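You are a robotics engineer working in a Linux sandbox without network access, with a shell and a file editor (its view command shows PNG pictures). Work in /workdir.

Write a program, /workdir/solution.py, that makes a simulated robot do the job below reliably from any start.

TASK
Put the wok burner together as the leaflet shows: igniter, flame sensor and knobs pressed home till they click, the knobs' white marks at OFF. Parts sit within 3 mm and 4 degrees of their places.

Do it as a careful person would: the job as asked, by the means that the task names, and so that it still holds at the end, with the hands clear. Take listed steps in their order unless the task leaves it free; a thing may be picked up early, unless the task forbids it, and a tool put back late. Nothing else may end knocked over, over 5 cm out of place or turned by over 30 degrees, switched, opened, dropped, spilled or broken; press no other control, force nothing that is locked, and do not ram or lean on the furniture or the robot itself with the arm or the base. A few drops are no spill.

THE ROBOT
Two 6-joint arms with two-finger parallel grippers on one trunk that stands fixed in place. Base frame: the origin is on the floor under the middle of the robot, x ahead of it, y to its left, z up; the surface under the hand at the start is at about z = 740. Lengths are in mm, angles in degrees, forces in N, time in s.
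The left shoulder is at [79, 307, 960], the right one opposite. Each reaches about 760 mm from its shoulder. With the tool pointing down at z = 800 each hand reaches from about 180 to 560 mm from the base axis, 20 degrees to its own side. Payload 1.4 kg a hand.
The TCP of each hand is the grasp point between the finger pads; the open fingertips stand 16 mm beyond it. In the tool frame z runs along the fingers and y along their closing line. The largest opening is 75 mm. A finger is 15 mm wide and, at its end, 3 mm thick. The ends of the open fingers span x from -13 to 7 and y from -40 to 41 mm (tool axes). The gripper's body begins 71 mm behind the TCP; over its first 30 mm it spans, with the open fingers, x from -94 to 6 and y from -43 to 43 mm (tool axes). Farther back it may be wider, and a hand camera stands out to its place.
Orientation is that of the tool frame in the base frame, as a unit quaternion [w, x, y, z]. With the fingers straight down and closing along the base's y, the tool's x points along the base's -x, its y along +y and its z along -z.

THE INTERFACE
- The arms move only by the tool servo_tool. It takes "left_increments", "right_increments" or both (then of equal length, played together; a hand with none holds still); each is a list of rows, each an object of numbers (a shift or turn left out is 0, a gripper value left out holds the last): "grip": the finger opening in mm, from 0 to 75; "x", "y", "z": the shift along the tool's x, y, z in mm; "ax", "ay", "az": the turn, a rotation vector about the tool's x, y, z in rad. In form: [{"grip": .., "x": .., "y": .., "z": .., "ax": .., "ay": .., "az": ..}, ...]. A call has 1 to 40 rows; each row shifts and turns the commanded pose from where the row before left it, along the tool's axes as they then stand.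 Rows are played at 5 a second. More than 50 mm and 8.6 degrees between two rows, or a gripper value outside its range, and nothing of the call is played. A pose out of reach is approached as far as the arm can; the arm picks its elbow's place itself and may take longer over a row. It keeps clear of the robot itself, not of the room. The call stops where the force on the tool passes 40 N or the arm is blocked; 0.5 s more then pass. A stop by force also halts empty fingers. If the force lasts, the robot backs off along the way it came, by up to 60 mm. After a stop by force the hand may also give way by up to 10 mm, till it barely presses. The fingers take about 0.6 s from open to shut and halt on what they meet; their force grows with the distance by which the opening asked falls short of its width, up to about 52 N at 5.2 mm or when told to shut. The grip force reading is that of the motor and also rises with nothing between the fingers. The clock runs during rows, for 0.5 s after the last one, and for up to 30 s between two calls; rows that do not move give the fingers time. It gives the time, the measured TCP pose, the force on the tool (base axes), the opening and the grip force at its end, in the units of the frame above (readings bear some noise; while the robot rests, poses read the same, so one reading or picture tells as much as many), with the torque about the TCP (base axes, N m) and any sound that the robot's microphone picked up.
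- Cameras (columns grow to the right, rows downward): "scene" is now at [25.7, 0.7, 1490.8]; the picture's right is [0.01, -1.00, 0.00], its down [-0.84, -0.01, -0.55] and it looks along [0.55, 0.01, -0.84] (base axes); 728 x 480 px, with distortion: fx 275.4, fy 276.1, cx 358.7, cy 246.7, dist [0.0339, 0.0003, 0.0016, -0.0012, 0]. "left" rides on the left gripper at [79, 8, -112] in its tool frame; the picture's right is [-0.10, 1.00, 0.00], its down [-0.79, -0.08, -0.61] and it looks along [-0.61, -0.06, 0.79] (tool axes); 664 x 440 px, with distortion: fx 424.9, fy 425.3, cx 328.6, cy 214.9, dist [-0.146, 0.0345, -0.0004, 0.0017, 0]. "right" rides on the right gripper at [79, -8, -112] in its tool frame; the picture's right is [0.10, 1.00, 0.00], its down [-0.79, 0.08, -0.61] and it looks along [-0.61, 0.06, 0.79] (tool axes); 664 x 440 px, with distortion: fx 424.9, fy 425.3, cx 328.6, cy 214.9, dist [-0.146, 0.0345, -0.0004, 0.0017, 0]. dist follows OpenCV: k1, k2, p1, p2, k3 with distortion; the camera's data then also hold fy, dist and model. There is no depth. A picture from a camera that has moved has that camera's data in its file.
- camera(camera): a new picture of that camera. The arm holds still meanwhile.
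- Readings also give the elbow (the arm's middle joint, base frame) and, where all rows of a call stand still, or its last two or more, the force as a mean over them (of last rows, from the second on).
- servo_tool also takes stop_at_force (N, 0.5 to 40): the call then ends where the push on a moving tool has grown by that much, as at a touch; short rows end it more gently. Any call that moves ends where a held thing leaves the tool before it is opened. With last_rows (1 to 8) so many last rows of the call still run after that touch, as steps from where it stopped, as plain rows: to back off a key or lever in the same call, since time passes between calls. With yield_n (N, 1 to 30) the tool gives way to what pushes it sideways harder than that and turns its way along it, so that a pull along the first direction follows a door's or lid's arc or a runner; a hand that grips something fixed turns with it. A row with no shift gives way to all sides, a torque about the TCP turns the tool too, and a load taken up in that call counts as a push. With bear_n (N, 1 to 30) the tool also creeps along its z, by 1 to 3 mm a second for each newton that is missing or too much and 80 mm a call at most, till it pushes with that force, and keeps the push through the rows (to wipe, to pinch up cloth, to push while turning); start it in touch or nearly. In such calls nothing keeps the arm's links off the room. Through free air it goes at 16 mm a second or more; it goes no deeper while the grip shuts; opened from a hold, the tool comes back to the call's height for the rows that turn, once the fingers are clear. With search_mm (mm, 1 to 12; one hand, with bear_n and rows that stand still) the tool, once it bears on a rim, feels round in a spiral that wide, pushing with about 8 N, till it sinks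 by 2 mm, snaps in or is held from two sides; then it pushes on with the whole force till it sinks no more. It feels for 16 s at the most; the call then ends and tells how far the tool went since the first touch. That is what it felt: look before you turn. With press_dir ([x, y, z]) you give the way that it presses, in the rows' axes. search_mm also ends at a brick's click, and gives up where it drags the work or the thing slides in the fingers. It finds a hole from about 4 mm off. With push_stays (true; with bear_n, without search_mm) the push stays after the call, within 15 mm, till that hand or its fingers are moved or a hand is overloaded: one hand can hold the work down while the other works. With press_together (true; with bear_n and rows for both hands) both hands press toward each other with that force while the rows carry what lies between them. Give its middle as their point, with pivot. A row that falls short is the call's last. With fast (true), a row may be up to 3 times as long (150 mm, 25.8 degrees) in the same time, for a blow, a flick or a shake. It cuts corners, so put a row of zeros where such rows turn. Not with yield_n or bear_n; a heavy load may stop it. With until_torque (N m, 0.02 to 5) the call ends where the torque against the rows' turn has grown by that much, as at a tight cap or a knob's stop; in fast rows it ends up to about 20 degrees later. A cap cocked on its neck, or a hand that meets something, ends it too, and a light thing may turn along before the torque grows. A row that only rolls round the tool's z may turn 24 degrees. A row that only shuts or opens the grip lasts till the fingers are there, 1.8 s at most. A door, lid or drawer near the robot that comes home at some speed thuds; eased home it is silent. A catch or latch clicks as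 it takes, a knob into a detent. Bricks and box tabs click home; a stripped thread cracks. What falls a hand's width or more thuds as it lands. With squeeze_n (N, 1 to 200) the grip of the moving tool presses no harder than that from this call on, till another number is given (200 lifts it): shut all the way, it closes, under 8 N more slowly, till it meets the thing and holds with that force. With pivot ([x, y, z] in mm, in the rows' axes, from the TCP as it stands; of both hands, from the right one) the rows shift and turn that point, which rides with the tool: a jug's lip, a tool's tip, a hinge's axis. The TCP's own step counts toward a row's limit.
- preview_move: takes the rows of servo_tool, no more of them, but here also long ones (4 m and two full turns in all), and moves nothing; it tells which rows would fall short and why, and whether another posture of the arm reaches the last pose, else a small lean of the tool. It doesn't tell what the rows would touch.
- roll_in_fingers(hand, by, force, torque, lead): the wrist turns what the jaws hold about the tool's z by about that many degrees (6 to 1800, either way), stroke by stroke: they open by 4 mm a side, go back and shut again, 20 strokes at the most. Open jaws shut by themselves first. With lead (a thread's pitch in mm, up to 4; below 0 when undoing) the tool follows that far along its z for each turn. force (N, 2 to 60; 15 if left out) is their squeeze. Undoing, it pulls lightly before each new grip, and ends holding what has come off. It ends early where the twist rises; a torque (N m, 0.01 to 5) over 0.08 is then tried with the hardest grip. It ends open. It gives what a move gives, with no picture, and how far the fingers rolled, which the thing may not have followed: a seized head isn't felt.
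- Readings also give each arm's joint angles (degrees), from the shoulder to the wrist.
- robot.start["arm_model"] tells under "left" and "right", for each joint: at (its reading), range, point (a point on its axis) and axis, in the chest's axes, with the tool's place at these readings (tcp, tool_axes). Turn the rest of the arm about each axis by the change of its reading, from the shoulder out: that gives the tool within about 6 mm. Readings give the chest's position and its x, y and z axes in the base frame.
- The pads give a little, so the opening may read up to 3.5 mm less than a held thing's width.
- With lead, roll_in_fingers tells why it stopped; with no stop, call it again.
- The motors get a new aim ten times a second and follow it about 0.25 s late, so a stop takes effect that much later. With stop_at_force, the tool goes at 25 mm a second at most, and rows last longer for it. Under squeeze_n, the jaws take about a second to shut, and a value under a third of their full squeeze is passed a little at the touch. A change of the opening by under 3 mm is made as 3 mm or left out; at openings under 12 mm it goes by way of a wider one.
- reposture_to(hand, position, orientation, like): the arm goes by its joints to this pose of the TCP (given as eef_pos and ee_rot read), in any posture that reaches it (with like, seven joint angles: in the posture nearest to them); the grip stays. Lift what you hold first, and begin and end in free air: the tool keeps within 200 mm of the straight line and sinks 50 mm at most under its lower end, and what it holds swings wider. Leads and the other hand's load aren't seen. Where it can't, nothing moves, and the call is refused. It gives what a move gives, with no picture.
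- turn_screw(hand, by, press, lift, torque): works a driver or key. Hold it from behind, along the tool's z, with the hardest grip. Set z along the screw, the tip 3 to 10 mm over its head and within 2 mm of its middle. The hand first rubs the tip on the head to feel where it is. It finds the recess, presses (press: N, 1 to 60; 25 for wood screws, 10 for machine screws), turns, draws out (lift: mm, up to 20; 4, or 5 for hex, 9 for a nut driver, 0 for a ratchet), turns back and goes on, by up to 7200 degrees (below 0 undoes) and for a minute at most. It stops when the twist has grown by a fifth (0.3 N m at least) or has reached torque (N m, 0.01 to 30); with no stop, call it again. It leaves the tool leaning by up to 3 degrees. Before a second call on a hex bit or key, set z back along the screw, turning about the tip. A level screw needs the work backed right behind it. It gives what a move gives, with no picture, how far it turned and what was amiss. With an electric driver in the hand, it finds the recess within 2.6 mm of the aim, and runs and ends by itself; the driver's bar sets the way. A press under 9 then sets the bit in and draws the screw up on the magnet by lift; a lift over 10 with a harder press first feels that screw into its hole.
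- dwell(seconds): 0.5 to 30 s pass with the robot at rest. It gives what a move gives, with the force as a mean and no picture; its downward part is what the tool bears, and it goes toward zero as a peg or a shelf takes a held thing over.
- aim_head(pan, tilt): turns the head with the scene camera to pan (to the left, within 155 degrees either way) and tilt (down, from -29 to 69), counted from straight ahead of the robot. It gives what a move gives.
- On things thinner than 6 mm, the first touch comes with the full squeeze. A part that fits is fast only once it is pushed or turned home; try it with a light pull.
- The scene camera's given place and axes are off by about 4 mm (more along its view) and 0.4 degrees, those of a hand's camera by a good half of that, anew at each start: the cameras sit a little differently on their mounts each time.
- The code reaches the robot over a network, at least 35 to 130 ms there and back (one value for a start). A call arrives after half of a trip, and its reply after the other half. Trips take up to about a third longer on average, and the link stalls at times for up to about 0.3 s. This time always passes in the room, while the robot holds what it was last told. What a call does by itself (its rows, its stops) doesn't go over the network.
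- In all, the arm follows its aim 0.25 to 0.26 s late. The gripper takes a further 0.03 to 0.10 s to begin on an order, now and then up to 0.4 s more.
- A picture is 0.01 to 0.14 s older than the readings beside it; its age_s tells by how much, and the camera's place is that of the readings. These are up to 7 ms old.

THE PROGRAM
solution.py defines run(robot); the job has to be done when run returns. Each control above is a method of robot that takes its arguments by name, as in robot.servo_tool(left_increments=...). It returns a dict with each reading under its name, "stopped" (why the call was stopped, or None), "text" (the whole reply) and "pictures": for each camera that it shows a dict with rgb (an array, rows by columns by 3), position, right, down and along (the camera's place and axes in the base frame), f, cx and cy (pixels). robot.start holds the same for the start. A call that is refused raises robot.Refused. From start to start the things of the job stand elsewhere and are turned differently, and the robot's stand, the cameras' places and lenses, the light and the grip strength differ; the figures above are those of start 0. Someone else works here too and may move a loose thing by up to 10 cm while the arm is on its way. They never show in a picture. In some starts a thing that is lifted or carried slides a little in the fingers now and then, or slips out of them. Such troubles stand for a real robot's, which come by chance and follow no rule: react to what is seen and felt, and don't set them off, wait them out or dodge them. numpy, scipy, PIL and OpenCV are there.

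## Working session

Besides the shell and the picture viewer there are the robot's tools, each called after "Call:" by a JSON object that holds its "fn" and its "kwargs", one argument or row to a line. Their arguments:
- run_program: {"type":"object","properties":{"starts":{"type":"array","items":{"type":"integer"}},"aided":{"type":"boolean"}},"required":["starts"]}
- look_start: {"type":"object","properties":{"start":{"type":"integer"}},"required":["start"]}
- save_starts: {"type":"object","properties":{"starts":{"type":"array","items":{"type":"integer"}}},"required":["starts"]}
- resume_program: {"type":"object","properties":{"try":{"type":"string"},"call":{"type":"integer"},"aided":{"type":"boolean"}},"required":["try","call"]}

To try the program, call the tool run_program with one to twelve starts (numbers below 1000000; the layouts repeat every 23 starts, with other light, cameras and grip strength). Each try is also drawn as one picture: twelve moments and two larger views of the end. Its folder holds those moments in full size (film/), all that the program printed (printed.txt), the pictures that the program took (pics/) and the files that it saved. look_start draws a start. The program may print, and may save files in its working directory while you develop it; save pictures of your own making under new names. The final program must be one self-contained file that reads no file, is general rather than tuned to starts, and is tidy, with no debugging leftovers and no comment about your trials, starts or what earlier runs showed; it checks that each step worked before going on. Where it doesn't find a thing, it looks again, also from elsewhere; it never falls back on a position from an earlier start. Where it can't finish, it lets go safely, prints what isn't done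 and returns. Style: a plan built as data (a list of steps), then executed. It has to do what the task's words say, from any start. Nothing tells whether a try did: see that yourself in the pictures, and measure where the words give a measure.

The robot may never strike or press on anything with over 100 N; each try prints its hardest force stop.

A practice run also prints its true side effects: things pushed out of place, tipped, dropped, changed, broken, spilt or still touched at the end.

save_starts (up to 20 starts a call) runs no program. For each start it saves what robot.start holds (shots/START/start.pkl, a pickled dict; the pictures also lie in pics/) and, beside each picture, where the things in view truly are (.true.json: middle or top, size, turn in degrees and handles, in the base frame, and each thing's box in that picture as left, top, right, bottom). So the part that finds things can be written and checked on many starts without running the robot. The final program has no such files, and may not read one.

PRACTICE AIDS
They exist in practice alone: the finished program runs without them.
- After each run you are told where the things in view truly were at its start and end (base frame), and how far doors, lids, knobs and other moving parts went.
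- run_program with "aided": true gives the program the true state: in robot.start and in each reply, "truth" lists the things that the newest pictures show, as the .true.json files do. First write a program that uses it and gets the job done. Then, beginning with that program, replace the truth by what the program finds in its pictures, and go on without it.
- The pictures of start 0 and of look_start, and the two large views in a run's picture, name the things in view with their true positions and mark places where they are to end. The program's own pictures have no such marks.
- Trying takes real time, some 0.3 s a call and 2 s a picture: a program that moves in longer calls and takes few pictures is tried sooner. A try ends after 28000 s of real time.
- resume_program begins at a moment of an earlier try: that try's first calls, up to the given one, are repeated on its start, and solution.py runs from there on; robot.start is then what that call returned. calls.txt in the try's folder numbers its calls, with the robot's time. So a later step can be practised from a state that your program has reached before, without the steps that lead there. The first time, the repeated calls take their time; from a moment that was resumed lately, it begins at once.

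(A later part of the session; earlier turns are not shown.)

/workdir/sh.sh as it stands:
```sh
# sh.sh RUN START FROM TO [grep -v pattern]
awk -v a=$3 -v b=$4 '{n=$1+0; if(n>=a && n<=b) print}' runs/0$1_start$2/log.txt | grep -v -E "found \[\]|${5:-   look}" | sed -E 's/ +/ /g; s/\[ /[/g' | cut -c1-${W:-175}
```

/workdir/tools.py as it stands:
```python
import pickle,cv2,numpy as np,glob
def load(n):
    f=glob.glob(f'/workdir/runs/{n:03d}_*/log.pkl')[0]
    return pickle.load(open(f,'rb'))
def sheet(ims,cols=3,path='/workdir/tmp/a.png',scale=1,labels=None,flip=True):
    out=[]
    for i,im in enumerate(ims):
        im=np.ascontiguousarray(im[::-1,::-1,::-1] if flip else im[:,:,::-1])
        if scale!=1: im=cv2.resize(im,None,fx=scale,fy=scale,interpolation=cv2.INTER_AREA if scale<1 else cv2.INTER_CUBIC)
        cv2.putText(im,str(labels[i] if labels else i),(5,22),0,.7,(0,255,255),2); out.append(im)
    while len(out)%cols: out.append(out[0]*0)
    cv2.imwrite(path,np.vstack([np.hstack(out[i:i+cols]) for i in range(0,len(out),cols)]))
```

```bash
cd /workdir && cat src/h_scene.py
```

```text
# ---------------------------------------------------------------- seeing

GLIMPSED, SEEN, LIKELY, SURE, CERTAIN = 0.25, 0.5, 0.65, 0.75, 0.88
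# Where to look, from a tray's middle, and how far the hand is turned.
FIRST_VIEWS = [(-70, 0, 0), (80, 70, -20), (80, -70, 20)]
LATER_VIEWS = [(220, 70, -15), (220, -70, 15), (-110, 0, 0), (0, 170, 0), (0, -170, 0), (300, 0, 0)]
AROUND = [(0, 0, 0), (0, 80, -25), (0, -80, 25), (100, 0, 0), (-100, 0, 0)]
# The turn and the least lean of the hand for a close look at a fallen part.
CLOSE_VIEWS, CLOSE, FARTHEST = [(-40, 0), (0, 25), (40, 0)], 290, 730
# What a held part may have done: how far it has slid down, how much it may differ from that, and how unlikely it is.
FAST = 0, sigmas((0.15, 0.1, 0.15), 0.4), 1
SLIDES = [(way, sigmas((2, 0.3, 3), (0.8, 6, 0.8)), 1.2) for way in (0, 7, 14, 21)]
LYING_FLAT = sigmas((30, 30, 0.3), (0.2, 0.2, 15))


def views_from(place, offsets, distance=370):
    return [(place[:2] + (x, y), distance, turn) for x, y, turn in offsets]


class Scene:
    """The things that have been found, kept up to date from the hands' cameras."""

    def __init__(self, robot):
        self.robot, self.belief = robot, Belief()
        self.mover = Mover(robot, self.belief)
        self.things, self.trays, self.base = [], [], Thing(self.belief, BASE)
        self.parts = [Thing(self.belief, seat.kind.stored or seat.kind.shape, seat.kind) for seat in SEATS]

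    def floor(self, places):
        """The height of the table or tray at these places."""
        heights = np.full(len(places), TABLE)
        for tray in self.trays:
            inside = (np.abs(apply(inv(tray.frame()), places)[:, :2]) < TRAY_HALF).all(1)
            heights[inside] = TABLE + TRAY_FLOOR
        return heights

    def table_edge(self):
        return min([tray.frame()[0, 3] - TRAY_TO_EDGE for tray in self.trays], default=0)

    def site_frame(self, site):
        return pose(site.on.frame()[:3, 3], self.base.frame()[:3, :3]) @ site.local

    def surroundings(self, arm, but=None):
        to_camera, other = inv(arm.camera.frame()), self.mover.other(arm)
        return ([(hand_shadow(round(arm.opening)), inv(arm.camera.local()))]
                + [(shape, to_camera @ other.frame()) for shape in (HAND, hand_shadow(round(other.opening)))]
                + [(thing.shape, to_camera @ thing.frame()) for thing in self.things if thing is not but])

    def forget(self, thing):
        self.things = [other for other in self.things if other is not thing]

    def track(self, picture, arm, thing, others, least=SEEN):
        """Corrects the thing's pose if the picture shows it; gives how many edges speak for it."""
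        fit = thing.fit(picture, arm.camera, others)
        thing.score = fit.score if fit.count >= 10 else None
        if fit.count >= 10 and fit.score > least:
            thing.learn(arm.camera, fit)
        return fit.evidence

    def watchers(self, arm, part):
        """The hands to look with. The one that holds a support sees it edge on, so the waiting one helps."""
        return [other for other in self.mover.parked if other is not arm and part.kind is SUPPORT] + [arm]

    def track_load(self, arm, may_slide):
        """A held part counts as fast in the fingers unless the pictures are clearly against that."""
        part, belief, outcomes = arm.load, self.belief, []
        views = [(self.look(eye, but=part), eye) for eye in (self.watchers(arm, part) if may_slide else [arm])]
        anchor, mean, covariance, about = part.anchor, belief.mean, belief.covariance, inv(part.local())[:3, 3]
        for way, play, doubt in [FAST, *SLIDES * may_slide]:
            part.anchor = shifted(anchor, -way * arm.frame()[2, :3] * (1, 0, 1))
            belief.mean, belief.covariance = mean.copy(), covariance.copy()
            part.loosen(play, about)
            evidence = sum(self.track(picture, eye, part, self.surroundings(eye, part), GLIMPSED) for picture, eye in views)
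            outcomes.append(((evidence + 25) / doubt, part.anchor, belief.mean, belief.covariance))
        _, part.anchor, belief.mean, belief.covariance = max(outcomes, key=lambda outcome: outcome[0])

    def look(self, arm, gripping=False, faint=None, but=None):
        """Takes a picture and updates all that it shows; `faint` is a thing that is expected to show poorly."""
        picture = Picture(self.robot.camera(camera=arm.side)["pictures"][arm.side])
        picture.mask(hand_shadow(round(arm.opening)).solids, inv(arm.camera.local()))
        if not gripping and not arm.load:
            arm.fingers.shape = finger_borders(arm.opening)
            self.track(picture, arm, arm.fingers, [], SURE)
        to_camera, in_view = inv(arm.camera.frame()), []
        for thing in self.things:
            if thing is not arm.load and thing is not but:
                thing.score = None
                points = apply(to_camera @ thing.frame(), thing.shape.points)
                points = points[picture.contains(points)]
                if len(points) > 10:
                    in_view.append(((1 / points[:, 2]).sum(), thing))
        for _, thing in sorted(in_view, key=lambda pair: -pair[0]):
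            if thing.parent is self.belief:
                thing.loosen(sigmas((0.15, 0.15, 0), (0, 0, 3 / thing.shape.reach)))
            self.track(picture, arm, thing, self.surroundings(arm, thing), GLIMPSED if thing is faint else SEEN)
        return picture

    def look_at(self, place, distance, turn=0, least_lean=0):
        """Looks at a place from about that far with the nearer hand, as steeply as it can; gives the picture and arm."""
        arm = self.mover.arms[int(place[1] < self.mover.middle)]
        self.mover.park(self.mover.other(arm))
        self.mover.shut(arm)
        is_close = distance <= CLOSE
        place = np.array([*place, TABLE][:3])
        sight = arm.camera.local()[:3, :3] @ unit(np.array([0, -0.28 if is_close else -0.1, 1]))
        for share, lean in itertools.product((1, 0.5, 0), range(least_lean, 40 if is_close else 60, 5)):
            tool = tool_pose((0, 0, 0), arm.outward(place) + share * turn, lean)
            way = tool[:3, :3] @ sight
            tool[:3, 3] = place - apply(tool, arm.camera.local()[:3, 3]) - distance * way
            tool[:3, 3] += max(TRAVEL_HEIGHT - tool[2, 3], 0) * (way / way[2] if is_close else UP)
            if arm.chain.inverse(tool) is not None:
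                break
        with contextlib.suppress(Failed):
            self.mover.travel(arm, tool)
        return self.look(arm), arm

    def guesses(self, picture, arm, shape, centre, radius, turns):
        """Upright poses around the centre at which the picture's colours suit the shape, best first."""
        to_camera, step = inv(arm.camera.frame()), np.clip(shape.reach / 13, 2.5, 8)
        places, rated = grid(centre, radius, step), []
        places[:, 2] = TABLE if shape.reach > 100 else self.floor(places)
        places = places[(places[:, 0] > self.table_edge()) & picture.contains(apply(to_camera, places + shape.middle[2] * UP))]
        for spots in tiles(places, 50 * step):
            twists = np.c_[(spots - spots.mean(0)) @ to_camera[:3, :3].T, 0 * spots]
            for turn in turns:
                ratings = picture.rate(shape, to_camera @ pose(spots.mean(0), yaw=turn), twists, 0.9 * step)
                rated += [(ratings[k], spots[k], turn) for k in np.argsort(-ratings)[:25] if ratings[k] > 0.35]
        kept = []
        for _, spot, turn in sorted(rated, key=lambda entry: -entry[0]):
            turns_there = [its for other, its in kept if np.linalg.norm(spot - other) <= 3 * step]
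            if len(turns_there) < 4 and all(abs(wrap(turn - its)) > 30 for its in turns_there):
                kept.append((spot, turn))
                yield pose(spot, yaw=turn)

    def is_taken(self, shape, frame):
        """Whether the shape would stand inside a known thing."""
        return any(clearance(shape, frame, thing.shape, thing.frame()) < -2.5 or (
            shape is thing.shape and np.linalg.norm(gap(frame, thing.frame())[:3]) < 0.6 * shape.reach)
            for thing in self.things if (thing.shape is TRAY) == (shape is TRAY) and not (shape is BASE and thing.was_taken))

    def weigh(self, picture, arm, thing, guess):
        """Fits a thing from a guess in the camera's frame; gives how convincing that is, and the fit."""
        shape, place = thing.shape, arm.camera.frame() @ guess
        level = pose((*place[:2, 3], TABLE if shape.reach > 100 else self.floor(place[None, :3, 3])[0]), yaw=yaw_of(place))
        thing.put(self.belief, level, LYING_FLAT * [1, 1, 1, 1, 1, not thing.is_round])
        fit = picture.fit(shape, *thing.expected(arm.camera), self.surroundings(arm), guess, 12 if shape is TRAY else 5)
        if fit.count < 0.55 * shape.contour(fit.frame).is_outline.sum():
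            return 0.0, fit
        return (fit.score + picture.rate(shape, fit.frame, np.zeros((1, 6)), 1.5 + shape.reach / 100)[0]) / 2, fit

    def search(self, picture, arm, things, centre, radius, least):
        """Seeks things in the picture, around the centre; those that are there join the known things, best first."""
        options, to_camera = [], inv(arm.camera.frame())
        for shape, thing in {thing.shape: thing for thing in things}.items():
            turns = [0] if thing.is_round else range(0, 180 if shape is TRAY else 360, 6 if shape.reach > 100 else 12)
            guesses = (guess for guess in self.guesses(picture, arm, shape, centre, radius, turns)
                       if not self.is_taken(shape, guess))
            guesses = list(itertools.islice(guesses, 2 + 4 * sum(other.shape is shape for other in things)))
            if thing.kind is KNOB:
                guesses += [guess @ pose(yaw=180) for guess in guesses]
            options += [(*self.weigh(picture, arm, thing, to_camera @ guess), shape) for guess in guesses]
        for rating, fit, shape in sorted(options, key=lambda option: -option[0]):
            thing = next((thing for thing in things if thing.shape is shape and thing not in self.things), None)
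            frame = arm.camera.frame() @ fit.frame
            is_inside = np.abs(frame[:2, 3] - centre).max() < radius - 5
            if thing and rating > SEEN and is_inside and not self.is_taken(shape, frame):
                thing.score, fit = self.weigh(picture, arm, thing, fit.frame)
                is_astray = thing.kind not in (None, KNOB) and not thing.was_seen and thing.anchor[2, 3] == TABLE
                if thing.score > least + 0.1 * is_astray:
                    thing.was_seen = True
                    thing.learn(arm.camera, fit)
                    self.things.append(thing)

    def seek(self, wanted, place, distance, turn=0, least=SURE):
        """Searches a place for those of the things that are not known; a doubtful part gets a closer look."""
        missing = [thing for thing in wanted if thing not in self.things]
        self.search(*self.look_at(place, distance, turn), missing, place, 0.5 * distance, least)
        for part in [thing for thing in missing if thing in self.things and thing.kind and thing.score < CERTAIN]:
            if distance > CLOSE:
                self.forget(part)
                self.seek(wanted, part.frame()[:2, 3], CLOSE, least=least)

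    def find_large(self, thing, near):
        for least, shift in itertools.product((SURE, LIKELY), ((0, 0), (0, 110), (0, -110), (90, 0), (-90, 0))):
            self.seek([thing], np.add(near, shift), 480, least=least)
            if thing in self.things:
                return
        raise Failed("the base or a tray is nowhere to be seen")

    def find_base(self):
        if self.base not in self.things:
            self.find_large(self.base, self.base.frame()[:2, 3])

    def survey(self):
        """Finds the trays, the base, and the parts that are in plain view."""
        for arm in self.mover.arms[len(self.trays):]:
            tray = Thing(self.belief, TRAY)
            self.find_large(tray, arm.chain.points[0][:2] + (420, 40))
            self.trays.append(tray)
        x, self.mover.middle = np.mean([tray.frame()[:2, 3] for tray in self.trays], axis=0)
        self.find_large(self.base, (x + 140, self.mover.middle - 1))
        for tray in self.trays[::-1]:
            for view in views_from(tray.frame()[:2, 3], FIRST_VIEWS):
                self.seek(self.parts, *view)

    def view_for(self, part, *viewpoint):
        """A view in which the known things that might pass for the part are masked."""
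        picture, arm = self.look_at(*viewpoint)
        camera, looks = arm.camera.frame(), (BLACK, part.shape.solids[0].look)
        for thing in self.things:
            picture.mask([solid for solid in thing.shape.solids if solid.look in looks], inv(camera) @ thing.frame())
        return View(picture, camera, self.surroundings(arm))

    def confirm(self, part):
        """Measures the part anew in close looks from two sides, and forgets it unless they show it."""
        scores = []
        part.loosen(sigmas(1.5, (2, 2, 2 * (not part.is_round))), part.shape.middle)
        for view in CLOSE_VIEWS[::2]:
            self.look_at(apply(part.frame(), part.shape.middle), CLOSE, *view)
            scores.append(part.score or 0)
        if np.mean(scores) < SEEN:
            self.forget(part)

    def suspects(self, part, views, relief):
        """The spots at which the fallen part may lie, with likely poses: under where it last was, and what views show."""
        shape = part.shape
        hints = tipped_poses(shape, part.frame(), relief)
        spots = [np.mean([apply(hint, shape.middle) for hint in hints], axis=0)]
        yield spots[0], hints
        for place, distance, turn in views:
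            view = [self.view_for(part, place, distance, turn)]
            guesses = distinct(resting_poses(view, part.kind, relief, place, distance / 2, 90), shape, shape.reach, 12)
            for guess in distinct([polished(view, shape, guess) for guess in guesses], shape, 2 * shape.reach, 3, 0.6):
                spot = apply(guess, shape.middle)
                is_near = any(math.hypot(*(spot - arm.chain.points[0])[:2]) < FARTHEST for arm in self.mover.arms)
                if is_near and spot[0] > self.table_edge() and np.linalg.norm(spot - spots, axis=1).min() > 0.6 * shape.reach:
                    spots.append(spot)
                    yield spot, []

    def recover(self, part, views):
        """Seeks a part that has fallen: it may lie any way up and on other things, most likely near where it last was."""
        best, relief = Finding(SEEN), Relief(self.things)
        for spot, hints in self.suspects(part, views, relief):
            found = make_out([self.view_for(part, spot, CLOSE, *view) for view in CLOSE_VIEWS], part.kind, relief, spot, hints)
            nearness = math.exp(-math.hypot(*(spot - part.frame()[:3, 3])[:2]) / 150)
            best = max(best, found._replace(rating=found.rating + 0.25 * nearness - 0.1), key=lambda found: found.rating)
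            if best.rating > SURE:
                break
        if best.frame is not None:
            part.put(self.belief, best.frame, np.zeros(6))
            part.loosen(sigmas(1.5, 2.5), part.shape.middle)
            self.things.append(part)

    def find(self, parts):
        """Gives those of the parts whose place is known; looks where they last were, and all around, for at least one."""
        views = [view for part in parts if part.was_seen for view in views_from(part.frame()[:2, 3], AROUND, 330)]
        for offsets in (LATER_VIEWS[:3], FIRST_VIEWS + LATER_VIEWS[3:]):
            views += [view for tray in self.trays[::-1] for view in views_from(tray.frame()[:2, 3], offsets)]
        views += views_from(self.base.frame()[:2, 3], LATER_VIEWS[:3] + FIRST_VIEWS)
        if parts[0].was_taken and parts[0] not in self.things:
            self.recover(parts[0], sorted(views, key=lambda view: np.linalg.norm(view[0] - parts[0].frame()[:2, 3])))
        for (wanted, least), view in itertools.product([(self.parts, SURE), (parts, LIKELY)], views):
            if not any(part in self.things or part.was_taken for part in parts):
                self.seek(wanted, *view, least)
        known = [part for part in parts if part in self.things]
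        if not known:
            raise Failed(f"the {parts[0].kind.name} is nowhere to be seen")
        return known
```

```bash
cd /workdir && W=220 bash sh.sh 33 113 0 70 XXX | head -90
```

```text
 5 14 look l f0.96 
 5 14 found [('tray', [490.0, 427.0, 740.0], 0.89)]
 8 23 look r f0.52 
 8 23 found [('tray', [473.0, -189.0, 740.0], 0.91)]
 10 29 look r f0.96 tray0.62 tray0.50
 10 29 found [('base', [649.0, 114.0, 740.0], 0.79)]
 12 38 look r f0.96 tray0.83
 12 38 found [('igner', [388.0, -139.0, 744.0], 0.95), ('flaor', [385.0, -240.0, 744.0], 0.91), ('panrt', [454.0, -287.0, 744.0], 0.91)]
 14 51 look r f0.77 tray0.87 base0.76 panrt0.93
 14 51 found [('panrt', [454.0, -169.0, 744.0], 0.96), ('panrt', [529.0, -171.0, 744.0], 0.94), ('panrt', [526.0, -292.0, 744.0], 0.9), ('knoob', [618.0, -245.0, 744.0], 0.86)]
 16 65 look r f0.95 tray0.89 base0.95 panrt0.95 panrt0.94
 16 65 found [('knoob', [696.0, -162.0, 740.0], 0.92), ('knoob', [617.0, -246.0, 744.0], 0.89)]
 18 72 look r f0.68 tray0.94 base0.64 igner0.94 flaor0.67 panrt0.96 panrt0.91 panrt0.97 panrt0.96
 21 82 look l f0.88 tray0.84 base0.25
 21 82 found [('innap', [395.0, 509.0, 744.0], 0.97)]
 23 87 look l f0.95 tray0.96 base0.16
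 23 87 found [('burdy', [591.0, 379.0, 744.0], 0.93), ('outwn', [431.0, 374.0, 744.0], 0.98), ('outng', [508.0, 500.0, 744.0], 0.99)]
 25 92 look l f0.96 tray0.96 base0.09 innap0.97 outng0.98 outwn0.93 burdy0.95
 25 92 found [('innwn', [621.0, 511.0, 744.0], 0.95)]
 26 98 SLIDE [654.4 100.2 740.1] tilt 0.2 yaw -86.0 to [437.2 106.6 740. ] tilt 0.0 yaw -90.0
 29 105 look l f0.87 base0.09 panrt0.50 panrt0.10 knoob0.58
 35 112 look l f0.94 tray0.25 panrt0.33 panrt0.27 knoob0.02 knoob0.08
 35 112 !! Trying to draw the base near: it does not seem to be where it was.
 39 123 look r f0.96 tray0.48 tray0.91 knoob0.91 outng0.94 outwn0.97 burdy0.97 innwn0.73
 39 123 found [('base', [657.0, 105.0, 740.0], 0.82)]
 40 132 SLIDE [657.1 105.5 740.5] tilt 0.1 yaw -86.5 to [437.5 106.4 740. ] tilt 0.0 yaw -90.0
 43 140 look l f0.95 panrt0.50 panrt0.50 knoob0.48 base0.20
 49 146 look l f0.95 tray0.19 panrt0.62 panrt0.03 knoob0.11 knoob0.12
 49 146 !! Trying to draw the base near: it does not seem to be where it was.
 53 157 look r f0.96 tray0.50 tray0.92 panrt0.85 knoob0.91 outng0.97 outwn0.97 burdy0.96 innwn0.79
 53 157 found [('base', [656.0, 105.0, 740.0], 0.85)]
 54 166 SLIDE [656.1 104.6 740.2] tilt 0.3 yaw -86.3 to [436.3 104.7 740. ] tilt 0.0 yaw -90.0
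 57 174 look l f0.95 panrt0.46 knoob0.56 base0.14
 63 180 look l f0.95 tray0.19 panrt0.49 panrt0.21 knoob0.10 knoob0.09
 63 180 !! Trying to draw the base near: it does not seem to be where it was.
 67 191 look r f0.96 tray0.54 tray0.92 panrt0.85 knoob0.91 outng0.97 outwn0.95 burdy0.95 innwn0.74
 67 191 found [('base', [656.0, 105.0, 740.0], 0.81)]
 68 200 !! Not done: draw the base near, fit the igniter, fit the flame sensor, fit the burner body, fit the outer crown, fit the outer cap ring, fit the inner crown, fit the inner cap, fit the pan support, fit the pan s
 69 200 END []
```

```bash
cd /workdir && cat rp.py | head -70; cat ov.py; cat runs/033_start113/printed.txt | tail -30 | cut -c1-200; ls runs/033_start113
```

```text
# exact replay: python rp.py RUN START FROM UPTO -> tmp/ov/CALL.png overlays, tmp/st/CALL.pkl states (before each look)
# begins at the last job pickle at or before FROM; NEW=1 uses the current solution.py
import sys,glob,os,pickle,shutil,io
import off
from off import Replay
run_,start,frm,upto=map(int,sys.argv[1:5])
d=glob.glob(f'/workdir/runs/{run_:03d}_start{start}')[0]
src=open('/workdir/solution.py' if os.environ.get('NEW') else d+'/solution.py').read()
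exec(compile(src,'sol','exec'))
for p in ('tmp/ov','tmp/st'): shutil.rmtree(p,ignore_errors=True);os.makedirs(p)
class Rp(Replay):
    t=0
    def __init__(s,*a):
        super().__init__(*a);s.full=s.log;s.log=[];s.Refused=KeyError
    def __getattr__(s,name):
        def f(**kw):
            if ncall()>=upto or len(s.log)>=len(s.full): sys.stdout.flush();os._exit(0)
            n,k,e=s.full[len(s.log)]
            assert n==name,(n,name,len(s.log))
            s.log.append((n,k,e));s.last=off.unpack(e);s.t=e.get('time_s',s.t);return s.last
        return f
r=Rp(run_,start);DEV['replay']=True;DEV['dir']='tmp/st'
def before(s,arm,gripping=False,**k):
    if ncall()+1>=frm: open(f'tmp/st/{ncall()+1:04d}.pkl','wb').write(dumps((s,arm,gripping,r.full[len(r.log)][2])))
wrapm(Scene,'look',before=before)
def on_look(s,arm,pic):
    if ncall()>=frm: cv2.imwrite(f'tmp/ov/{ncall():04d}.png',off.overlay(s,arm,pic,2)[:,:,::-1])
DEV['on_look']=on_look
jobs=[f for f in sorted(glob.glob(d+'/job_*.pkl')) if int(f[-8:-4])<=frm]
if jobs:
    DEV['rec']=r;job,n=loads(open(jobs[-1],'rb').read());DEV['job']=job
    c0=loads(base64.b64decode(STATE))[1] if 'STATE' in globals() else 0
    DEV['call0']=c0;r.log=r.full[:n-c0]
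    for step in build_plan(job)[2+len(job.fitted):]: execute(*([job,step] if execute.__code__.co_argcount==2 else [step]))
else: run(r)
# python ov.py COLS SCALE [crop x0,y0,x1,y1] calls...
import sys,cv2,numpy as np
from tools import sheet
cols,scale=int(sys.argv[1]),float(sys.argv[2]);a=sys.argv[3:];crop=None
if ',' in a[0]: crop=list(map(int,a.pop(0).split(',')))
ims=[cv2.imread(f'/workdir/tmp/ov/{int(n):04d}.png')[:,:,::-1] for n in a]
if crop: ims=[i[crop[1]:crop[3],crop[0]:crop[2]] for i in ims]
sheet(ims,cols,flip=False,scale=scale,labels=a)
35 Trying to draw the base near: it does not seem to be where it was.
49 Trying to draw the base near: it does not seem to be where it was.
63 Trying to draw the base near: it does not seem to be where it was.
68 Not done: draw the base near, fit the igniter, fit the flame sensor, fit the burner body, fit the outer crown,
calls.txt
film
film.png
job_0065.pkl
log.txt
pics
printed.txt
rec.pkl
solution.py
```

```bash
cd /workdir && cat src/e_belief.py src/f_arm.py
```

```text
# ---------------------------------------------------------------- what is believed about poses

def sigmas(shift, turn):
    """Six standard deviations, from one or three in mm and one or three in degrees."""
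    return np.r_[np.broadcast_to(shift, 3), np.radians(np.broadcast_to(turn, 3))]


def carried(slopes, arm):
    """How a frame moves that rides at the offset `arm` on a frame that moves by `slopes`."""
    return np.vstack([slopes[:3] + np.cross(slopes[3:].T, arm).T, slopes[3:]])


def turned(frame):
    return np.kron(np.eye(2), frame[:3, :3])


def sight_noise(shape, frame):
    """How far a fit may be off as a whole, because the shape is not quite true."""
    sight, turn = unit(frame[:3, 3]), shape.tolerance / shape.reach
    noise = np.diag(np.repeat([shape.tolerance ** 2, turn ** 2], 3))
    noise[:3, :3] += np.outer(sight, sight) * (turn * np.linalg.norm(frame[:3, 3])) ** 2
    return noise


class Belief:
    """A Kalman filter over the small corrections to every pose and to the arms' readings."""

    def __init__(self):
        self.mean, self.covariance = np.zeros(0), np.zeros((0, 0))

    def reserve(self, deviations):
        index = np.arange(len(deviations)) + len(self.mean)
        self.mean = np.r_[self.mean, np.zeros(len(index))]
        self.covariance = np.pad(self.covariance, (0, len(index)))
        self.fade(index, 0.0, deviations)
        return index

    def fade(self, index, kept, deviations):
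        """Forgets all but the share `kept` of what is known about these corrections."""
        self.mean[index] *= kept
        self.covariance[index] *= kept
        self.covariance[:, index] *= kept
        self.covariance[index, index] += (1 - kept ** 2) * np.square(deviations)

    def learn(self, observe, fit, noise):
        """Takes in a fit of the pose that observe() gives together with its slopes."""
        prior = self.mean
        for _ in range(3):
            frame, slopes = observe()
            spread = slopes @ self.covariance @ slopes.T + noise
            gain = self.covariance @ slopes.T @ np.linalg.inv(np.eye(6) + fit.information @ spread)
            self.mean = prior + gain @ (fit.pull - fit.information @ (gap(fit.frame, frame) + slopes @ (prior - self.mean)))
        covariance = self.covariance - gain @ fit.information @ slopes @ self.covariance
        self.covariance = (covariance + covariance.T) / 2

    def locate(self):
        """The root of all poses: the robot's base frame."""
        return np.eye(4), np.zeros((6, len(self.mean)))


class Thing:
    """A shape whose pose is estimated relative to what carries it."""

    def __init__(self, belief, shape, kind=None):
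        self.belief, self.shape, self.kind = belief, shape, kind
        self.is_round = bool(kind and kind.is_round)
        self.index = belief.reserve(np.zeros(6))
        self.parent, self.anchor, self.score, self.mishaps = None, np.eye(4), None, []
        self.was_seen = self.was_missed = self.was_taken = self.has_clicked = False

    def put(self, parent, anchor, deviations):
        self.parent, self.anchor = parent, anchor
        self.belief.fade(self.index, 0.0, deviations)

    def local(self):
        return nudged(self.anchor, self.belief.mean[self.index])

    def locate(self):
        """The pose, and how it changes with the belief's corrections."""
        outer, slopes = self.parent.locate()
        frame = outer @ self.local()
        slopes = carried(slopes, frame[:3, 3] - outer[:3, 3])
        slopes[:, self.index] += turned(outer)
        return frame, slopes

    def frame(self):
        return self.locate()[0]

    def relative_to(self, other):
        (frame, slopes), (outer, outer_slopes) = self.locate(), other.locate()
        return inv(outer) @ frame, turned(outer).T @ (slopes - carried(outer_slopes, frame[:3, 3] - outer[:3, 3]))

    def attach(self, parent):
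        change = np.eye(len(self.belief.mean))
        self.anchor, change[self.index] = self.relative_to(parent)
        self.parent = parent
        self.belief.mean[self.index] = 0
        self.belief.covariance = change @ self.belief.covariance @ change.T

    def loosen(self, deviations, about=(0, 0, 0)):
        """Allows for a move along and around the parent's axes, through the thing's own point `about`."""
        moves = carried(np.diag(deviations), -self.local()[:3, :3] @ about)
        self.belief.covariance[np.ix_(self.index, self.index)] += moves @ moves.T

    def expected(self, camera):
        """The pose at which the camera should see the thing, and its covariance."""
        frame, slopes = self.relative_to(camera)
        return frame, slopes @ self.belief.covariance @ slopes.T + sight_noise(self.shape, frame)

    def fit(self, picture, camera, others):
        return picture.follow(self.shape, *self.expected(camera), others)

    def learn(self, camera, fit):
        self.belief.learn(lambda: self.relative_to(camera), fit, sight_noise(self.shape, fit.frame))


# ---------------------------------------------------------------- the arms

JOINTS = [0, 1, 3, 4, 5, 6]
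STIFFNESS = np.array([80, 80, 80, 10, 10, 10.0]) * 1000
DRIFT, SWIVEL_PLAY = sigmas(1.0, 0.25), math.radians(0.11)
MOST_INWARD, LEAST_BENT = np.radians([67, 18])


def angle_about(axis, start, end):
    start, end = start - axis * (axis @ start), end - axis * (axis @ end)
    return math.atan2(np.linalg.det([axis, start, end]), start @ end)


class Chain:
    """Kinematics: a swivel, three parallel hinges, and two wrist joints whose axes meet."""

    def __init__(self, model, chest):
        self.at, self.limits = np.radians(model["at"])[JOINTS], np.radians(model["range"])[JOINTS]
        self.points = np.array(model["point"])[JOINTS] + chest
        self.axes = unit(np.array(model["axis"])[JOINTS])
        self.tool = pose(model["tcp"] + chest, Rotation.from_matrix(np.transpose(model["tool_axes"])).as_matrix())
        self.wrist = self.points[4] + self.axes[4] * (self.axes[4] @ (self.points[5] - self.points[4]))
        self.limits += np.radians([3, -3])
        self.limits[0, 1], self.limits[2, 0] = MOST_INWARD, LEAST_BENT

    def forward(self, joints):
        """The tool's pose, and each joint's place and axis."""
        frame, points, axes = np.eye(4), [], []
        for point, axis, turn in zip(self.points, self.axes, joints - self.at):
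            points.append(apply(frame, point))
            axes.append(frame[:3, :3] @ axis)
            turning = rot(axis * turn)
            frame = frame @ pose(point - turning @ point, turning)
        return frame @ self.tool, np.array(points), np.array(axes)

    def jacobian(self, joints):
        tool, points, axes = self.forward(joints)
        return np.c_[np.cross(axes, tool[:3, 3] - points), axes].T

    def weight(self, joints):
        """Roughly the torque in N m that the arm's own weight puts on each joint."""
        tool, points, axes = self.forward(joints)
        centres = [points[0], points[1:3].mean(0), points[2:4].mean(0), *points[3:5], apply(tool, (-44, 0, -100))]
        moments = np.cross(np.array(centres) - points[:, None], -UP) * np.array([0, 13, 10, 4, 4, 8])[:, None]
        return np.triu(np.einsum("ij,ikj->ik", axes, moments)).sum(1) / 1000

    def angles(self, tool):
        """The joint angles for a pose, whatever their limits; the arm stretches towards one that is too far."""
        (swivel, hinge, _, _, side, roll), (foot, shoulder, elbow, knuckle) = self.axes, self.points[:4]
        motion, turns = tool @ inv(self.tool), np.zeros(6)
        wrist = apply(motion, self.wrist) - foot
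        turns[0] = angle_about(swivel, self.wrist - foot, wrist)
        back = rot(-swivel * turns[0])
        rest = back @ motion[:3, :3]
        turns[4] = math.acos(np.clip(hinge @ rest @ roll, -1, 1)) * np.sign(angle_about(side, hinge, roll))
        turns[4] -= angle_about(side, hinge, roll)
        bent = rot(side * turns[4])
        pitch = angle_about(hinge, bent @ roll, rest @ roll)
        turns[5] = angle_about(roll, side, (rot(hinge * pitch) @ bent).T @ rest @ side)
        reach = foot + back @ wrist + rot(hinge * pitch) @ (knuckle - self.wrist) - shoulder
        upper, lower = elbow - shoulder, knuckle - elbow
        cosine = (reach @ reach - upper @ upper - lower @ lower) / (2 * math.sqrt((upper @ upper) * (lower @ lower)))
        turns[2] = math.acos(np.clip(cosine, -1, 1)) - angle_about(hinge, upper, lower)
        turns[1] = angle_about(hinge, upper + rot(hinge * turns[2]) @ lower, reach)
        turns[3] = pitch - turns[1] - turns[2]
        return (self.at + turns + math.pi) % (2 * math.pi) - math.pi

    def inverse(self, tool):
        """The joint angles for a pose, or None where it is out of reach."""
        joints = self.angles(tool)
        return joints if ((joints > self.limits[:, 0]) & (joints < self.limits[:, 1])).all() else None


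class Arm:
    """One arm: its readings, the pose that it was last told (`aim`), and where its tool truly is."""

    def __init__(self, robot, belief, side):
        self.belief, self.side, self.load = belief, side, None
        self.chain = Chain(robot.start["arm_model"][side], np.array(robot.start["chest position"]))
        self.offsets = belief.reserve(np.radians(np.full(6, 1.3)))
        self.sag = belief.reserve(np.radians([0, 0.12, 0.15, 0.5, 0.5, 0]))
        self.drift = belief.reserve(DRIFT)
        self.joints, self.swivel = self.chain.at, 0.0
        self.note(robot.start)
        self.aim = self.reading
        shot = robot.start["pictures"][side]
        axes = Rotation.from_matrix(np.c_[shot["right"], shot["down"], shot["along"]]).as_matrix()
        self.camera, self.fingers = Thing(belief, None), Thing(belief, None)
        self.camera.put(self, inv(self.reading) @ pose(shot["position"], axes), sigmas(2.0, 0.25))
        self.fingers.put(self, np.eye(4), np.zeros(6))

    def note(self, reply):
        turn = Rotation.from_quat(np.roll(reply[self.side + "_ee_rot"], -1))
        self.reading = pose(reply[self.side + "_eef_pos"], turn.as_matrix())
        self.opening = max(reply[self.side + "_opening"], 0.0)
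        before, self.joints = self.joints, np.radians(reply[self.side + "_joint angles"])[JOINTS]
        self.belief.fade(self.drift, math.exp(-np.linalg.norm(self.joints - before) / 0.5), DRIFT)
        motor = math.radians(self.outward(apply(self.reading @ inv(self.chain.tool), self.chain.wrist)))
        self.swivel = np.clip(self.swivel, motor - SWIVEL_PLAY, motor + SWIVEL_PLAY)
        self.slack = np.r_[(self.swivel - motor) * self.chain.axes[0, 2], np.zeros(5)]
        self.bends = self.chain.jacobian(self.joints), self.chain.weight(self.joints)

    def error(self, joints, weight):
        """The motion that takes the tool from where it is read to where it is, at these joint angles."""
        bent = joints + self.slack + self.belief.mean[self.offsets] + self.belief.mean[self.sag] * weight
        return self.chain.forward(bent)[0] @ inv(self.chain.forward(joints)[0])

    def locate(self):
        jacobian, weight = self.bends
        slopes = np.zeros((6, len(self.belief.mean)))
        slopes[:, self.offsets], slopes[:, self.sag], slopes[:, self.drift] = jacobian, jacobian * weight, np.eye(6)
        return nudged(self.error(self.joints, weight) @ self.reading, self.belief.mean[self.drift]), slopes

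    def frame(self):
        return self.locate()[0]

    def reading_for(self, tool):
        """What the readings will be when the tool is truly at this pose."""
        joints = self.chain.angles(tool)
        return inv(self.error(joints, self.chain.weight(joints))) @ tool

    def leaning(self, reading, force):
        """The aim that makes the soft joints push with this force while the tool stays at that reading."""
        joints = self.chain.angles(reading)
        bent = joints + self.chain.jacobian(joints)[:3].T @ force / STIFFNESS
        return self.chain.forward(bent)[0] @ inv(self.chain.forward(joints)[0]) @ reading

    def outward(self, place):
        """The heading from the arm's foot to a place."""
        away = place - self.chain.points[0]
        return math.degrees(math.atan2(away[1], away[0]))

    def in_reach(self, reading):
        """The pose, moved towards or away from the arm's foot, or else turned a little, till it is in reach."""
        outward = heading(self.outward(reading[:3, 3]))
        turns = [0 * UP] + [size * axis for size in (0.1, 0.25) for axis in (np.cross(outward, UP), UP, -UP)]
        for turn, way in itertools.product(turns, sorted(range(-300, 300, 2), key=abs)):
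            moved = nudged(reading, np.r_[way * outward, turn])
            if self.chain.inverse(moved) is not None:
                return moved
        raise Failed("a pose is out of reach")

    def nearest(self, tool):
        """The pose that the tool can truly take, or one close by but hardly sideways of it; None if there is none."""
        outward = heading(self.outward(tool[:3, 3]))
        near = (shifted(tool, way * outward) for way in (0, -3, 3, -6, -10, -15, -20) if abs(way * outward @ tool[:3, 1]) < 5)
        return next((moved for moved in near if self.chain.inverse(self.reading_for(moved)) is not None), None)
```

```bash
cd /workdir && cat src/d_picture.py src/g_motion.py
```

```text
# ---------------------------------------------------------------- pictures (all poses are in the camera's frame)

Fit = namedtuple("Fit", "frame information pull score count evidence")


def tints(colour):
    """Lightness, warmth and greenness."""
    red, green, blue = np.moveaxis(colour, -1, 0)
    total = red + green + blue + 30
    return np.stack([np.log(total), (red - blue) / total, (green - np.maximum(red, blue)) / total], axis=-1)


def likeness(look, inside, outside):
    """From 0 to 1: how well the tints on both sides suit the outline of a thing of that look."""
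    light, warm, green = np.moveaxis(inside - outside, -1, 0)
    on_green = outside[..., 2] > 0.05
    white = np.where(on_green, np.minimum(-15 * green, 5 * light + 1.7), np.maximum(5 * light, -3 * light))
    black = np.maximum(-4 * light, on_green * np.minimum(-15 * green, 1.5 - 4 * light))
    return np.select([look == BLACK, look == WARM, look == GREEN], [black, 12 * warm, 25 * green], white).clip(0, 1)


class Picture:
    def __init__(self, shot):
        self.rgb = cv2.GaussianBlur(np.asarray(shot["rgb"], np.float32), (0, 0), 0.6)
        self.focal = np.array([shot["f"], shot.get("fy", shot["f"])])
        self.centre = np.array([shot["cx"], shot["cy"]])
        self.dist = np.asarray(shot.get("dist", np.zeros(5)), float)
        self.size = np.array(self.rgb.shape[1::-1])
        self.tints = tints(self.rgb)
        self.free = np.pad(np.ones(self.size[::-1] - 4, np.uint8), 2)

    def project(self, points):
        depth = np.maximum(points[..., 2], 1e-3)
        x, y = np.clip(points[..., 0] / depth, -1.3, 1.3), np.clip(points[..., 1] / depth, -1.0, 1.0)
        k1, k2, p1, p2, k3 = self.dist
        r = x * x + y * y
        scale = 1 + r * (k1 + r * (k2 + r * k3))
        return np.stack([x * scale + 2 * p1 * x * y + p2 * (r + 2 * x * x),
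                         y * scale + p1 * (r + 2 * y * y) + 2 * p2 * x * y], axis=-1) * self.focal + self.centre

    def contains(self, points, margin=4):
        pixels = self.project(points)
        return ((pixels > margin) & (pixels < self.size - 1 - margin)).all(-1) & (points[..., 2] > 20)

    def mask(self, solids, frame):
        for solid in solids:
            pixels = self.project(apply(frame, solid.edges()[:, :3]))
            cv2.fillConvexPoly(self.free, cv2.convexHull(pixels.astype(np.int32)), 0)

    def rate(self, shape, frame, twists, depth, share=0.6):
        """How well the colours `depth` inside and outside of the outline suit each nudge of the frame.

        It counts against a nudge that less than this share of the outline is in the open.
        """
        contour = shape.contour(frame)
        chosen = np.flatnonzero(contour.is_outline)
        chosen = chosen[::len(chosen) // 70 + 1]
        look, turns = contour.look[chosen], Rotation.from_rotvec(twists[:, 3:]).as_matrix()
        found, free = [], 1
        for side in (-1, 1):
            arms = contour.place[chosen] + side * depth * contour.out[chosen] - frame[:3, 3]
            pixels = self.project(arms @ turns.transpose(0, 2, 1) + (frame[:3, 3] + twists[:, :3])[:, None])
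            u, v = np.moveaxis((pixels + 0.5).clip(0, self.size - 1).astype(int), -1, 0)
            found.append(self.tints[v, u])
            free = free * self.free[v, u]
        coloured = np.maximum(found[0][..., 1] / 0.1, found[0][..., 2] / 0.04)
        own = np.select([look == WARM, look == GREEN], [found[0][..., 1] / 0.1, 1], 2 - coloured).clip(0, 1)
        if shape.is_glossy:
            own = np.maximum(own, 2 * own.mean(1, keepdims=True) - 0.5).clip(0, 1)
        return (likeness(look, *found) * own * free).sum(1) / np.maximum(free.sum(1), share * len(chosen) + 1)

    def slopes(self, contour, origin):
        """For each edge point: its pixel, its outward normal, and how far a twist moves it along that normal."""
        pixels = self.project(contour.place)
        moves = np.stack([self.project(contour.place + 0.1 * axis) - pixels for axis in np.eye(3)], axis=2) / 0.1
        normals = unit(np.einsum("nij,nj->ni", moves, contour.along)[:, ::-1] * [-1, 1])
        slopes = np.einsum("ni,nij->nj", normals, moves)
        side = np.where((slopes * contour.out).sum(1) < 0, -1, 1)[:, None]
        return pixels, normals * side, np.c_[slopes, np.cross(contour.place - origin, slopes)] * side

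    def nearest_edges(self, contour, pixels, normals, scale):
        """Along each normal: the offset of the most likely edge, and how likely it is."""
        steps = np.arange(-int(3 * scale) - 3, int(3 * scale) + 4.0)
        line = pixels[:, None] + steps[:, None] * normals[:, None]
        aside = 1.3 * normals[:, None, ::-1] * [-1, 1]
        strips = [cv2.remap(self.rgb, (line + k * aside).astype(np.float32), None, cv2.INTER_LINEAR,
                            borderMode=cv2.BORDER_REPLICATE) for k in (-1, 0, 1)]
        colour = sum(strips) / 3
        step = np.linalg.norm(colour[:, 1:-3] - colour[:, 3:-1], axis=2)
        sideways = np.linalg.norm(strips[0] - strips[2], axis=2)[:, 2:-2]
        contrast = np.maximum(step - 0.7 * sideways, 0) ** 2 / (colour.mean(2)[:, 2:-2] + 12)
        suits = likeness(contour.look[:, None], tints(colour[:, :-4]), tints(colour[:, 4:]))
        match = contrast / (contrast + 1.5) * np.where(contour.is_outline[:, None], suits, 0.4)
        before, here, after = step[:, :-2], step[:, 1:-1], step[:, 2:]
        offsets = steps[3:-3] + (0.5 * (before - after) / np.minimum(before - 2 * here + after, -1e-6)).clip(-0.5, 0.5)
        weights = match[:, 1:-1] * (here >= before) * (here > after) * np.exp(-0.5 * (offsets / scale) ** 2)
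        best = np.arange(len(pixels)), weights.argmax(1)
        return offsets[best], weights[best]

    def visible(self, shape, frame, others):
        contour = shape.contour(frame, others)
        keep = self.contains(contour.place)
        return Contour(*(column[keep] for column in contour))

    def fit(self, shape, expected, covariance, others, frame, scale):
        """Draws the shape from `frame` onto the edges, first from `scale` pixels away, mindful of what was expected."""
        drawn = None
        for scale in [*np.geomspace(scale, 1.3, 2 + int(2.5 * math.log(scale))), 1.3]:
            if drawn is None or np.abs(gap(drawn, frame) * [1, 1, 1, 50, 50, 50]).max() > 1:
                drawn, contour = frame, self.visible(shape, frame, others)
            if len(contour.place) < 8:
                return Fit(frame, np.zeros((6, 6)), np.zeros(6), 0.0, 0, 0.0)
            moved = contour._replace(place=apply(frame @ inv(drawn), contour.place))
            pixels, normals, slopes = self.slopes(moved, frame[:3, 3])
            offsets, weights = self.nearest_edges(contour, pixels, normals, scale)
            trust = weights / (0.5 * scale ** 2 + shape.tolerance ** 2 * (slopes[:, :3] ** 2).sum(1))
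            information = slopes.T @ (slopes * trust[:, None])
            pull = slopes.T @ (trust * offsets) + information @ gap(expected, frame)
            twist = covariance @ np.linalg.solve(np.eye(6) + information @ covariance, pull)
            frame = nudged(expected, twist)
        found, count = np.minimum(weights / 0.5, 1), contour.is_outline.sum()
        return Fit(frame, information, pull - information @ twist, found[contour.is_outline].sum() / (count + 2), count,
                   found.sum())

    def follow(self, shape, expected, covariance, others):
        """The best fit near the expected pose; where that is vague, poses are tried at random first."""
        slopes = self.slopes(self.visible(shape, expected, others), expected[:3, 3])[2]
        doubt = math.sqrt(((slopes @ covariance) * slopes).sum() / max(len(slopes), 1))
        fits = [self.fit(shape, expected, covariance, others, expected, np.clip(1.5 * doubt, 2, 8))]
        if doubt > 2 and fits[0].score < 0.8:
            values, vectors = np.linalg.eigh(covariance)
            draws = np.random.default_rng(0).normal(0, 1.4, (2500, 6))
            twists = (draws * np.sqrt(values.clip(0))) @ vectors.T
            scale = np.clip(0.4 * doubt, 3, 6)
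            ratings = self.rate(shape, expected, twists, scale * expected[2, 3] / self.focal[0])
            for k in np.argsort(0.002 * (draws ** 2).sum(1) - ratings)[:3]:
                fits.append(self.fit(shape, expected, covariance, others, nudged(expected, twists[k]), scale))
        return max(fits, key=lambda fit: fit.evidence)


# ---------------------------------------------------------------- moving

TRAVEL_HEIGHT = TABLE + 165


def eased(pose_at, step):
    """Poses along pose_at(0..1), at most `step` mm apart, with a gentle start and end."""
    samples = [pose_at(share) for share in np.linspace(0, 1, 9)]
    gaps = np.array([gap(a, b) for a, b in zip(samples, samples[1:])])
    length = 8 * max(np.linalg.norm(gaps[:, :3], axis=1).max() / step, np.linalg.norm(gaps[:, 3:], axis=1).max() / 0.12)
    count = max(1, math.ceil(1.57 * length))
    return [pose_at((1 - math.cos(math.pi * k / count)) / 2) for k in range(1, count + 1)]


def between(start, end):
    twist = gap(start, end)
    return lambda share: nudged(start, share * twist)


def row(start, end):
    step = inv(start) @ end
    return dict(zip(("x", "y", "z", "ax", "ay", "az"), np.r_[step[:3, 3], rotvec(step)].tolist()))


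class Mover:
    """Drives both arms."""

    def __init__(self, robot, belief):
        self.robot, self.parked, self.middle = robot, {}, 0.0
        self.arms = [Arm(robot, belief, side) for side in ("left", "right")]

    def call(self, control, **arguments):
        try:
            reply = control(**arguments)
        except self.robot.Refused as refusal:
            raise Failed(f"a move was refused: {refusal}") from refusal
        for arm in self.arms:
            arm.note(reply)
        return reply

    def send(self, rows, aims=None):
        reply = self.call(self.robot.servo_tool, **{arm.side + "_increments": rows[arm] for arm in rows})
        trouble = reply["stopped"] or "out of reach" in reply["text"] and "cut short"
        for arm in rows:
            arm.aim = arm.reading if trouble else aims[arm] if aims else arm.aim
            if arm.load and any(sound in str(reply.get("heard")) for sound in ("snap", "click")):
                arm.load.has_clicked = True
            self.parked.pop(arm, None)
        if trouble:
            raise Failed(f"a move was {trouble}")

    def play(self, paths):
        """Takes one arm or both through equally long lists of aims."""
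        for first in range(0, max(map(len, paths.values())), 40):
            aims = {arm: [arm.aim, *map(arm.in_reach, path[first:first + 40])] for arm, path in paths.items()}
            self.send({arm: [row(a, b) for a, b in zip(aims[arm], aims[arm][1:])] for arm in paths},
                      {arm: aims[arm][-1] for arm in paths})

    def catch_up(self, arm):
        """A free hand that stands far from its aim shows that the robot has cut the aims short."""
        if not arm.load and np.linalg.norm(gap(arm.reading, arm.aim)[:3]) > 12:
            arm.aim = arm.reading

    def grip(self, arm, opening):
        self.send({arm: [{"grip": float(opening)}]})
        if opening:
            self.catch_up(arm)

    def shut(self, arm):
        if arm.opening > 2 and not arm.load:
            self.grip(arm, 0)

    def glide(self, arm, aim, step=6):
        self.play({arm: eased(between(arm.aim, aim), step)})

    def relax(self, arm):
        """Takes the strain off an arm that touches something."""
        self.glide(arm, arm.reading, 12)

    def steer(self, arm, tool, tolerance=0.8):
        """Brings the tool to a pose near by, against the joints' friction."""
        for _ in range(10):
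            error = gap(arm.frame(), tool)
            if math.hypot(*error[:2]) < tolerance and abs(error[2]) < 2 * tolerance and np.linalg.norm(error[3:]) < 0.015:
                return
            if np.linalg.norm(gap(arm.reading, arm.aim)[:3]) > (30 if arm.load else 15):
                self.relax(arm)
                break
            self.glide(arm, nudged(arm.aim, error * (1 if np.linalg.norm(error[:3]) > 3 else 0.7)))
        if np.linalg.norm(gap(arm.frame(), tool)[:3]) > 5:
            raise Failed("the hand is held up")

    def travel(self, arm, tool):
        """Goes up, over everything on the table, and down to the pose."""
        points = np.vstack([HAND.points, finger_bulk(round(arm.opening)).points])
        if arm.load:
            points = np.vstack([points, apply(arm.load.local(), arm.load.shape.points)])

        def raised(aim):
            return arm.in_reach(shifted(aim, max(TRAVEL_HEIGHT - apply(aim, points)[:, 2].min(), 0) * UP))

        def straight(start, end):
            return eased(lambda share: arm.in_reach(between(start, end)(share)), 30) + [end]

        droop = np.clip(arm.aim[2, 3] - arm.reading[2, 3], 0, 20) if arm.load else 0
        goal = arm.in_reach(shifted(arm.reading_for(tool), droop * UP))
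        if math.hypot(*gap(arm.aim, goal)[:2]) < 12 and np.linalg.norm(gap(arm.aim, goal)[3:]) < 0.15:
            path = straight(arm.aim, goal)
        else:
            ends = raised(arm.aim), raised(goal)
            first, last = (arm.chain.inverse(end) for end in ends)
            across = eased(lambda share: raised(arm.chain.forward(first + share * (last - first))[0]), 40)
            path = straight(arm.aim, ends[0]) + across + [ends[1]] + straight(ends[1], goal)
        self.play({arm: path})
        self.catch_up(arm)

    def reposture(self, arm, aim):
        """Goes to the pose by the joints, which also works from an arm that is stretched out."""
        turn = np.roll(Rotation.from_matrix(aim[:3, :3]).as_quat(), 1)
        like = np.insert(np.degrees(arm.chain.inverse(aim)), 2, 0)
        reply = self.call(self.robot.reposture_to, hand=arm.side, position=aim[:3, 3].tolist(),
                          orientation=turn.tolist(), like=like.tolist())
        arm.aim = arm.reading if reply["stopped"] else aim

    def park(self, arm, *busy):
        """A hand waits beside the work and watches it past its shut fingers; farther out, if the other is busy on its side."""
        foot = arm.chain.points[0]
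        side = np.sign(foot[1])
        is_crowded = any(side * (frame[1, 3] - self.middle) > 170 for frame in (self.other(arm).frame(), *busy))
        aside = 550 if is_crowded else 380
        if self.parked.get(arm) != aside:
            tool = arm.in_reach(tool_pose((foot[0] + 230, self.middle + aside * side, TABLE + 260), -34 * side, 32))
            try:
                self.travel(arm, tool)
            except Failed:
                if arm.reading[2, 3] < TRAVEL_HEIGHT + 50:
                    raise
                self.reposture(arm, tool)
            self.shut(arm)
            self.parked[arm] = aside

    def other(self, arm):
        return self.arms[arm is self.arms[0]]
```

```bash
cd /workdir && python rp.py 33 113 0 36 >/dev/null 2>&1; ls tmp/ov; python ov.py 3 0.4 5 10 21 25 29 35
```

```text
0005.png
0008.png
0010.png
0012.png
0014.png
0016.png
0018.png
0021.png
0023.png
0025.png
0029.png
0035.png
```

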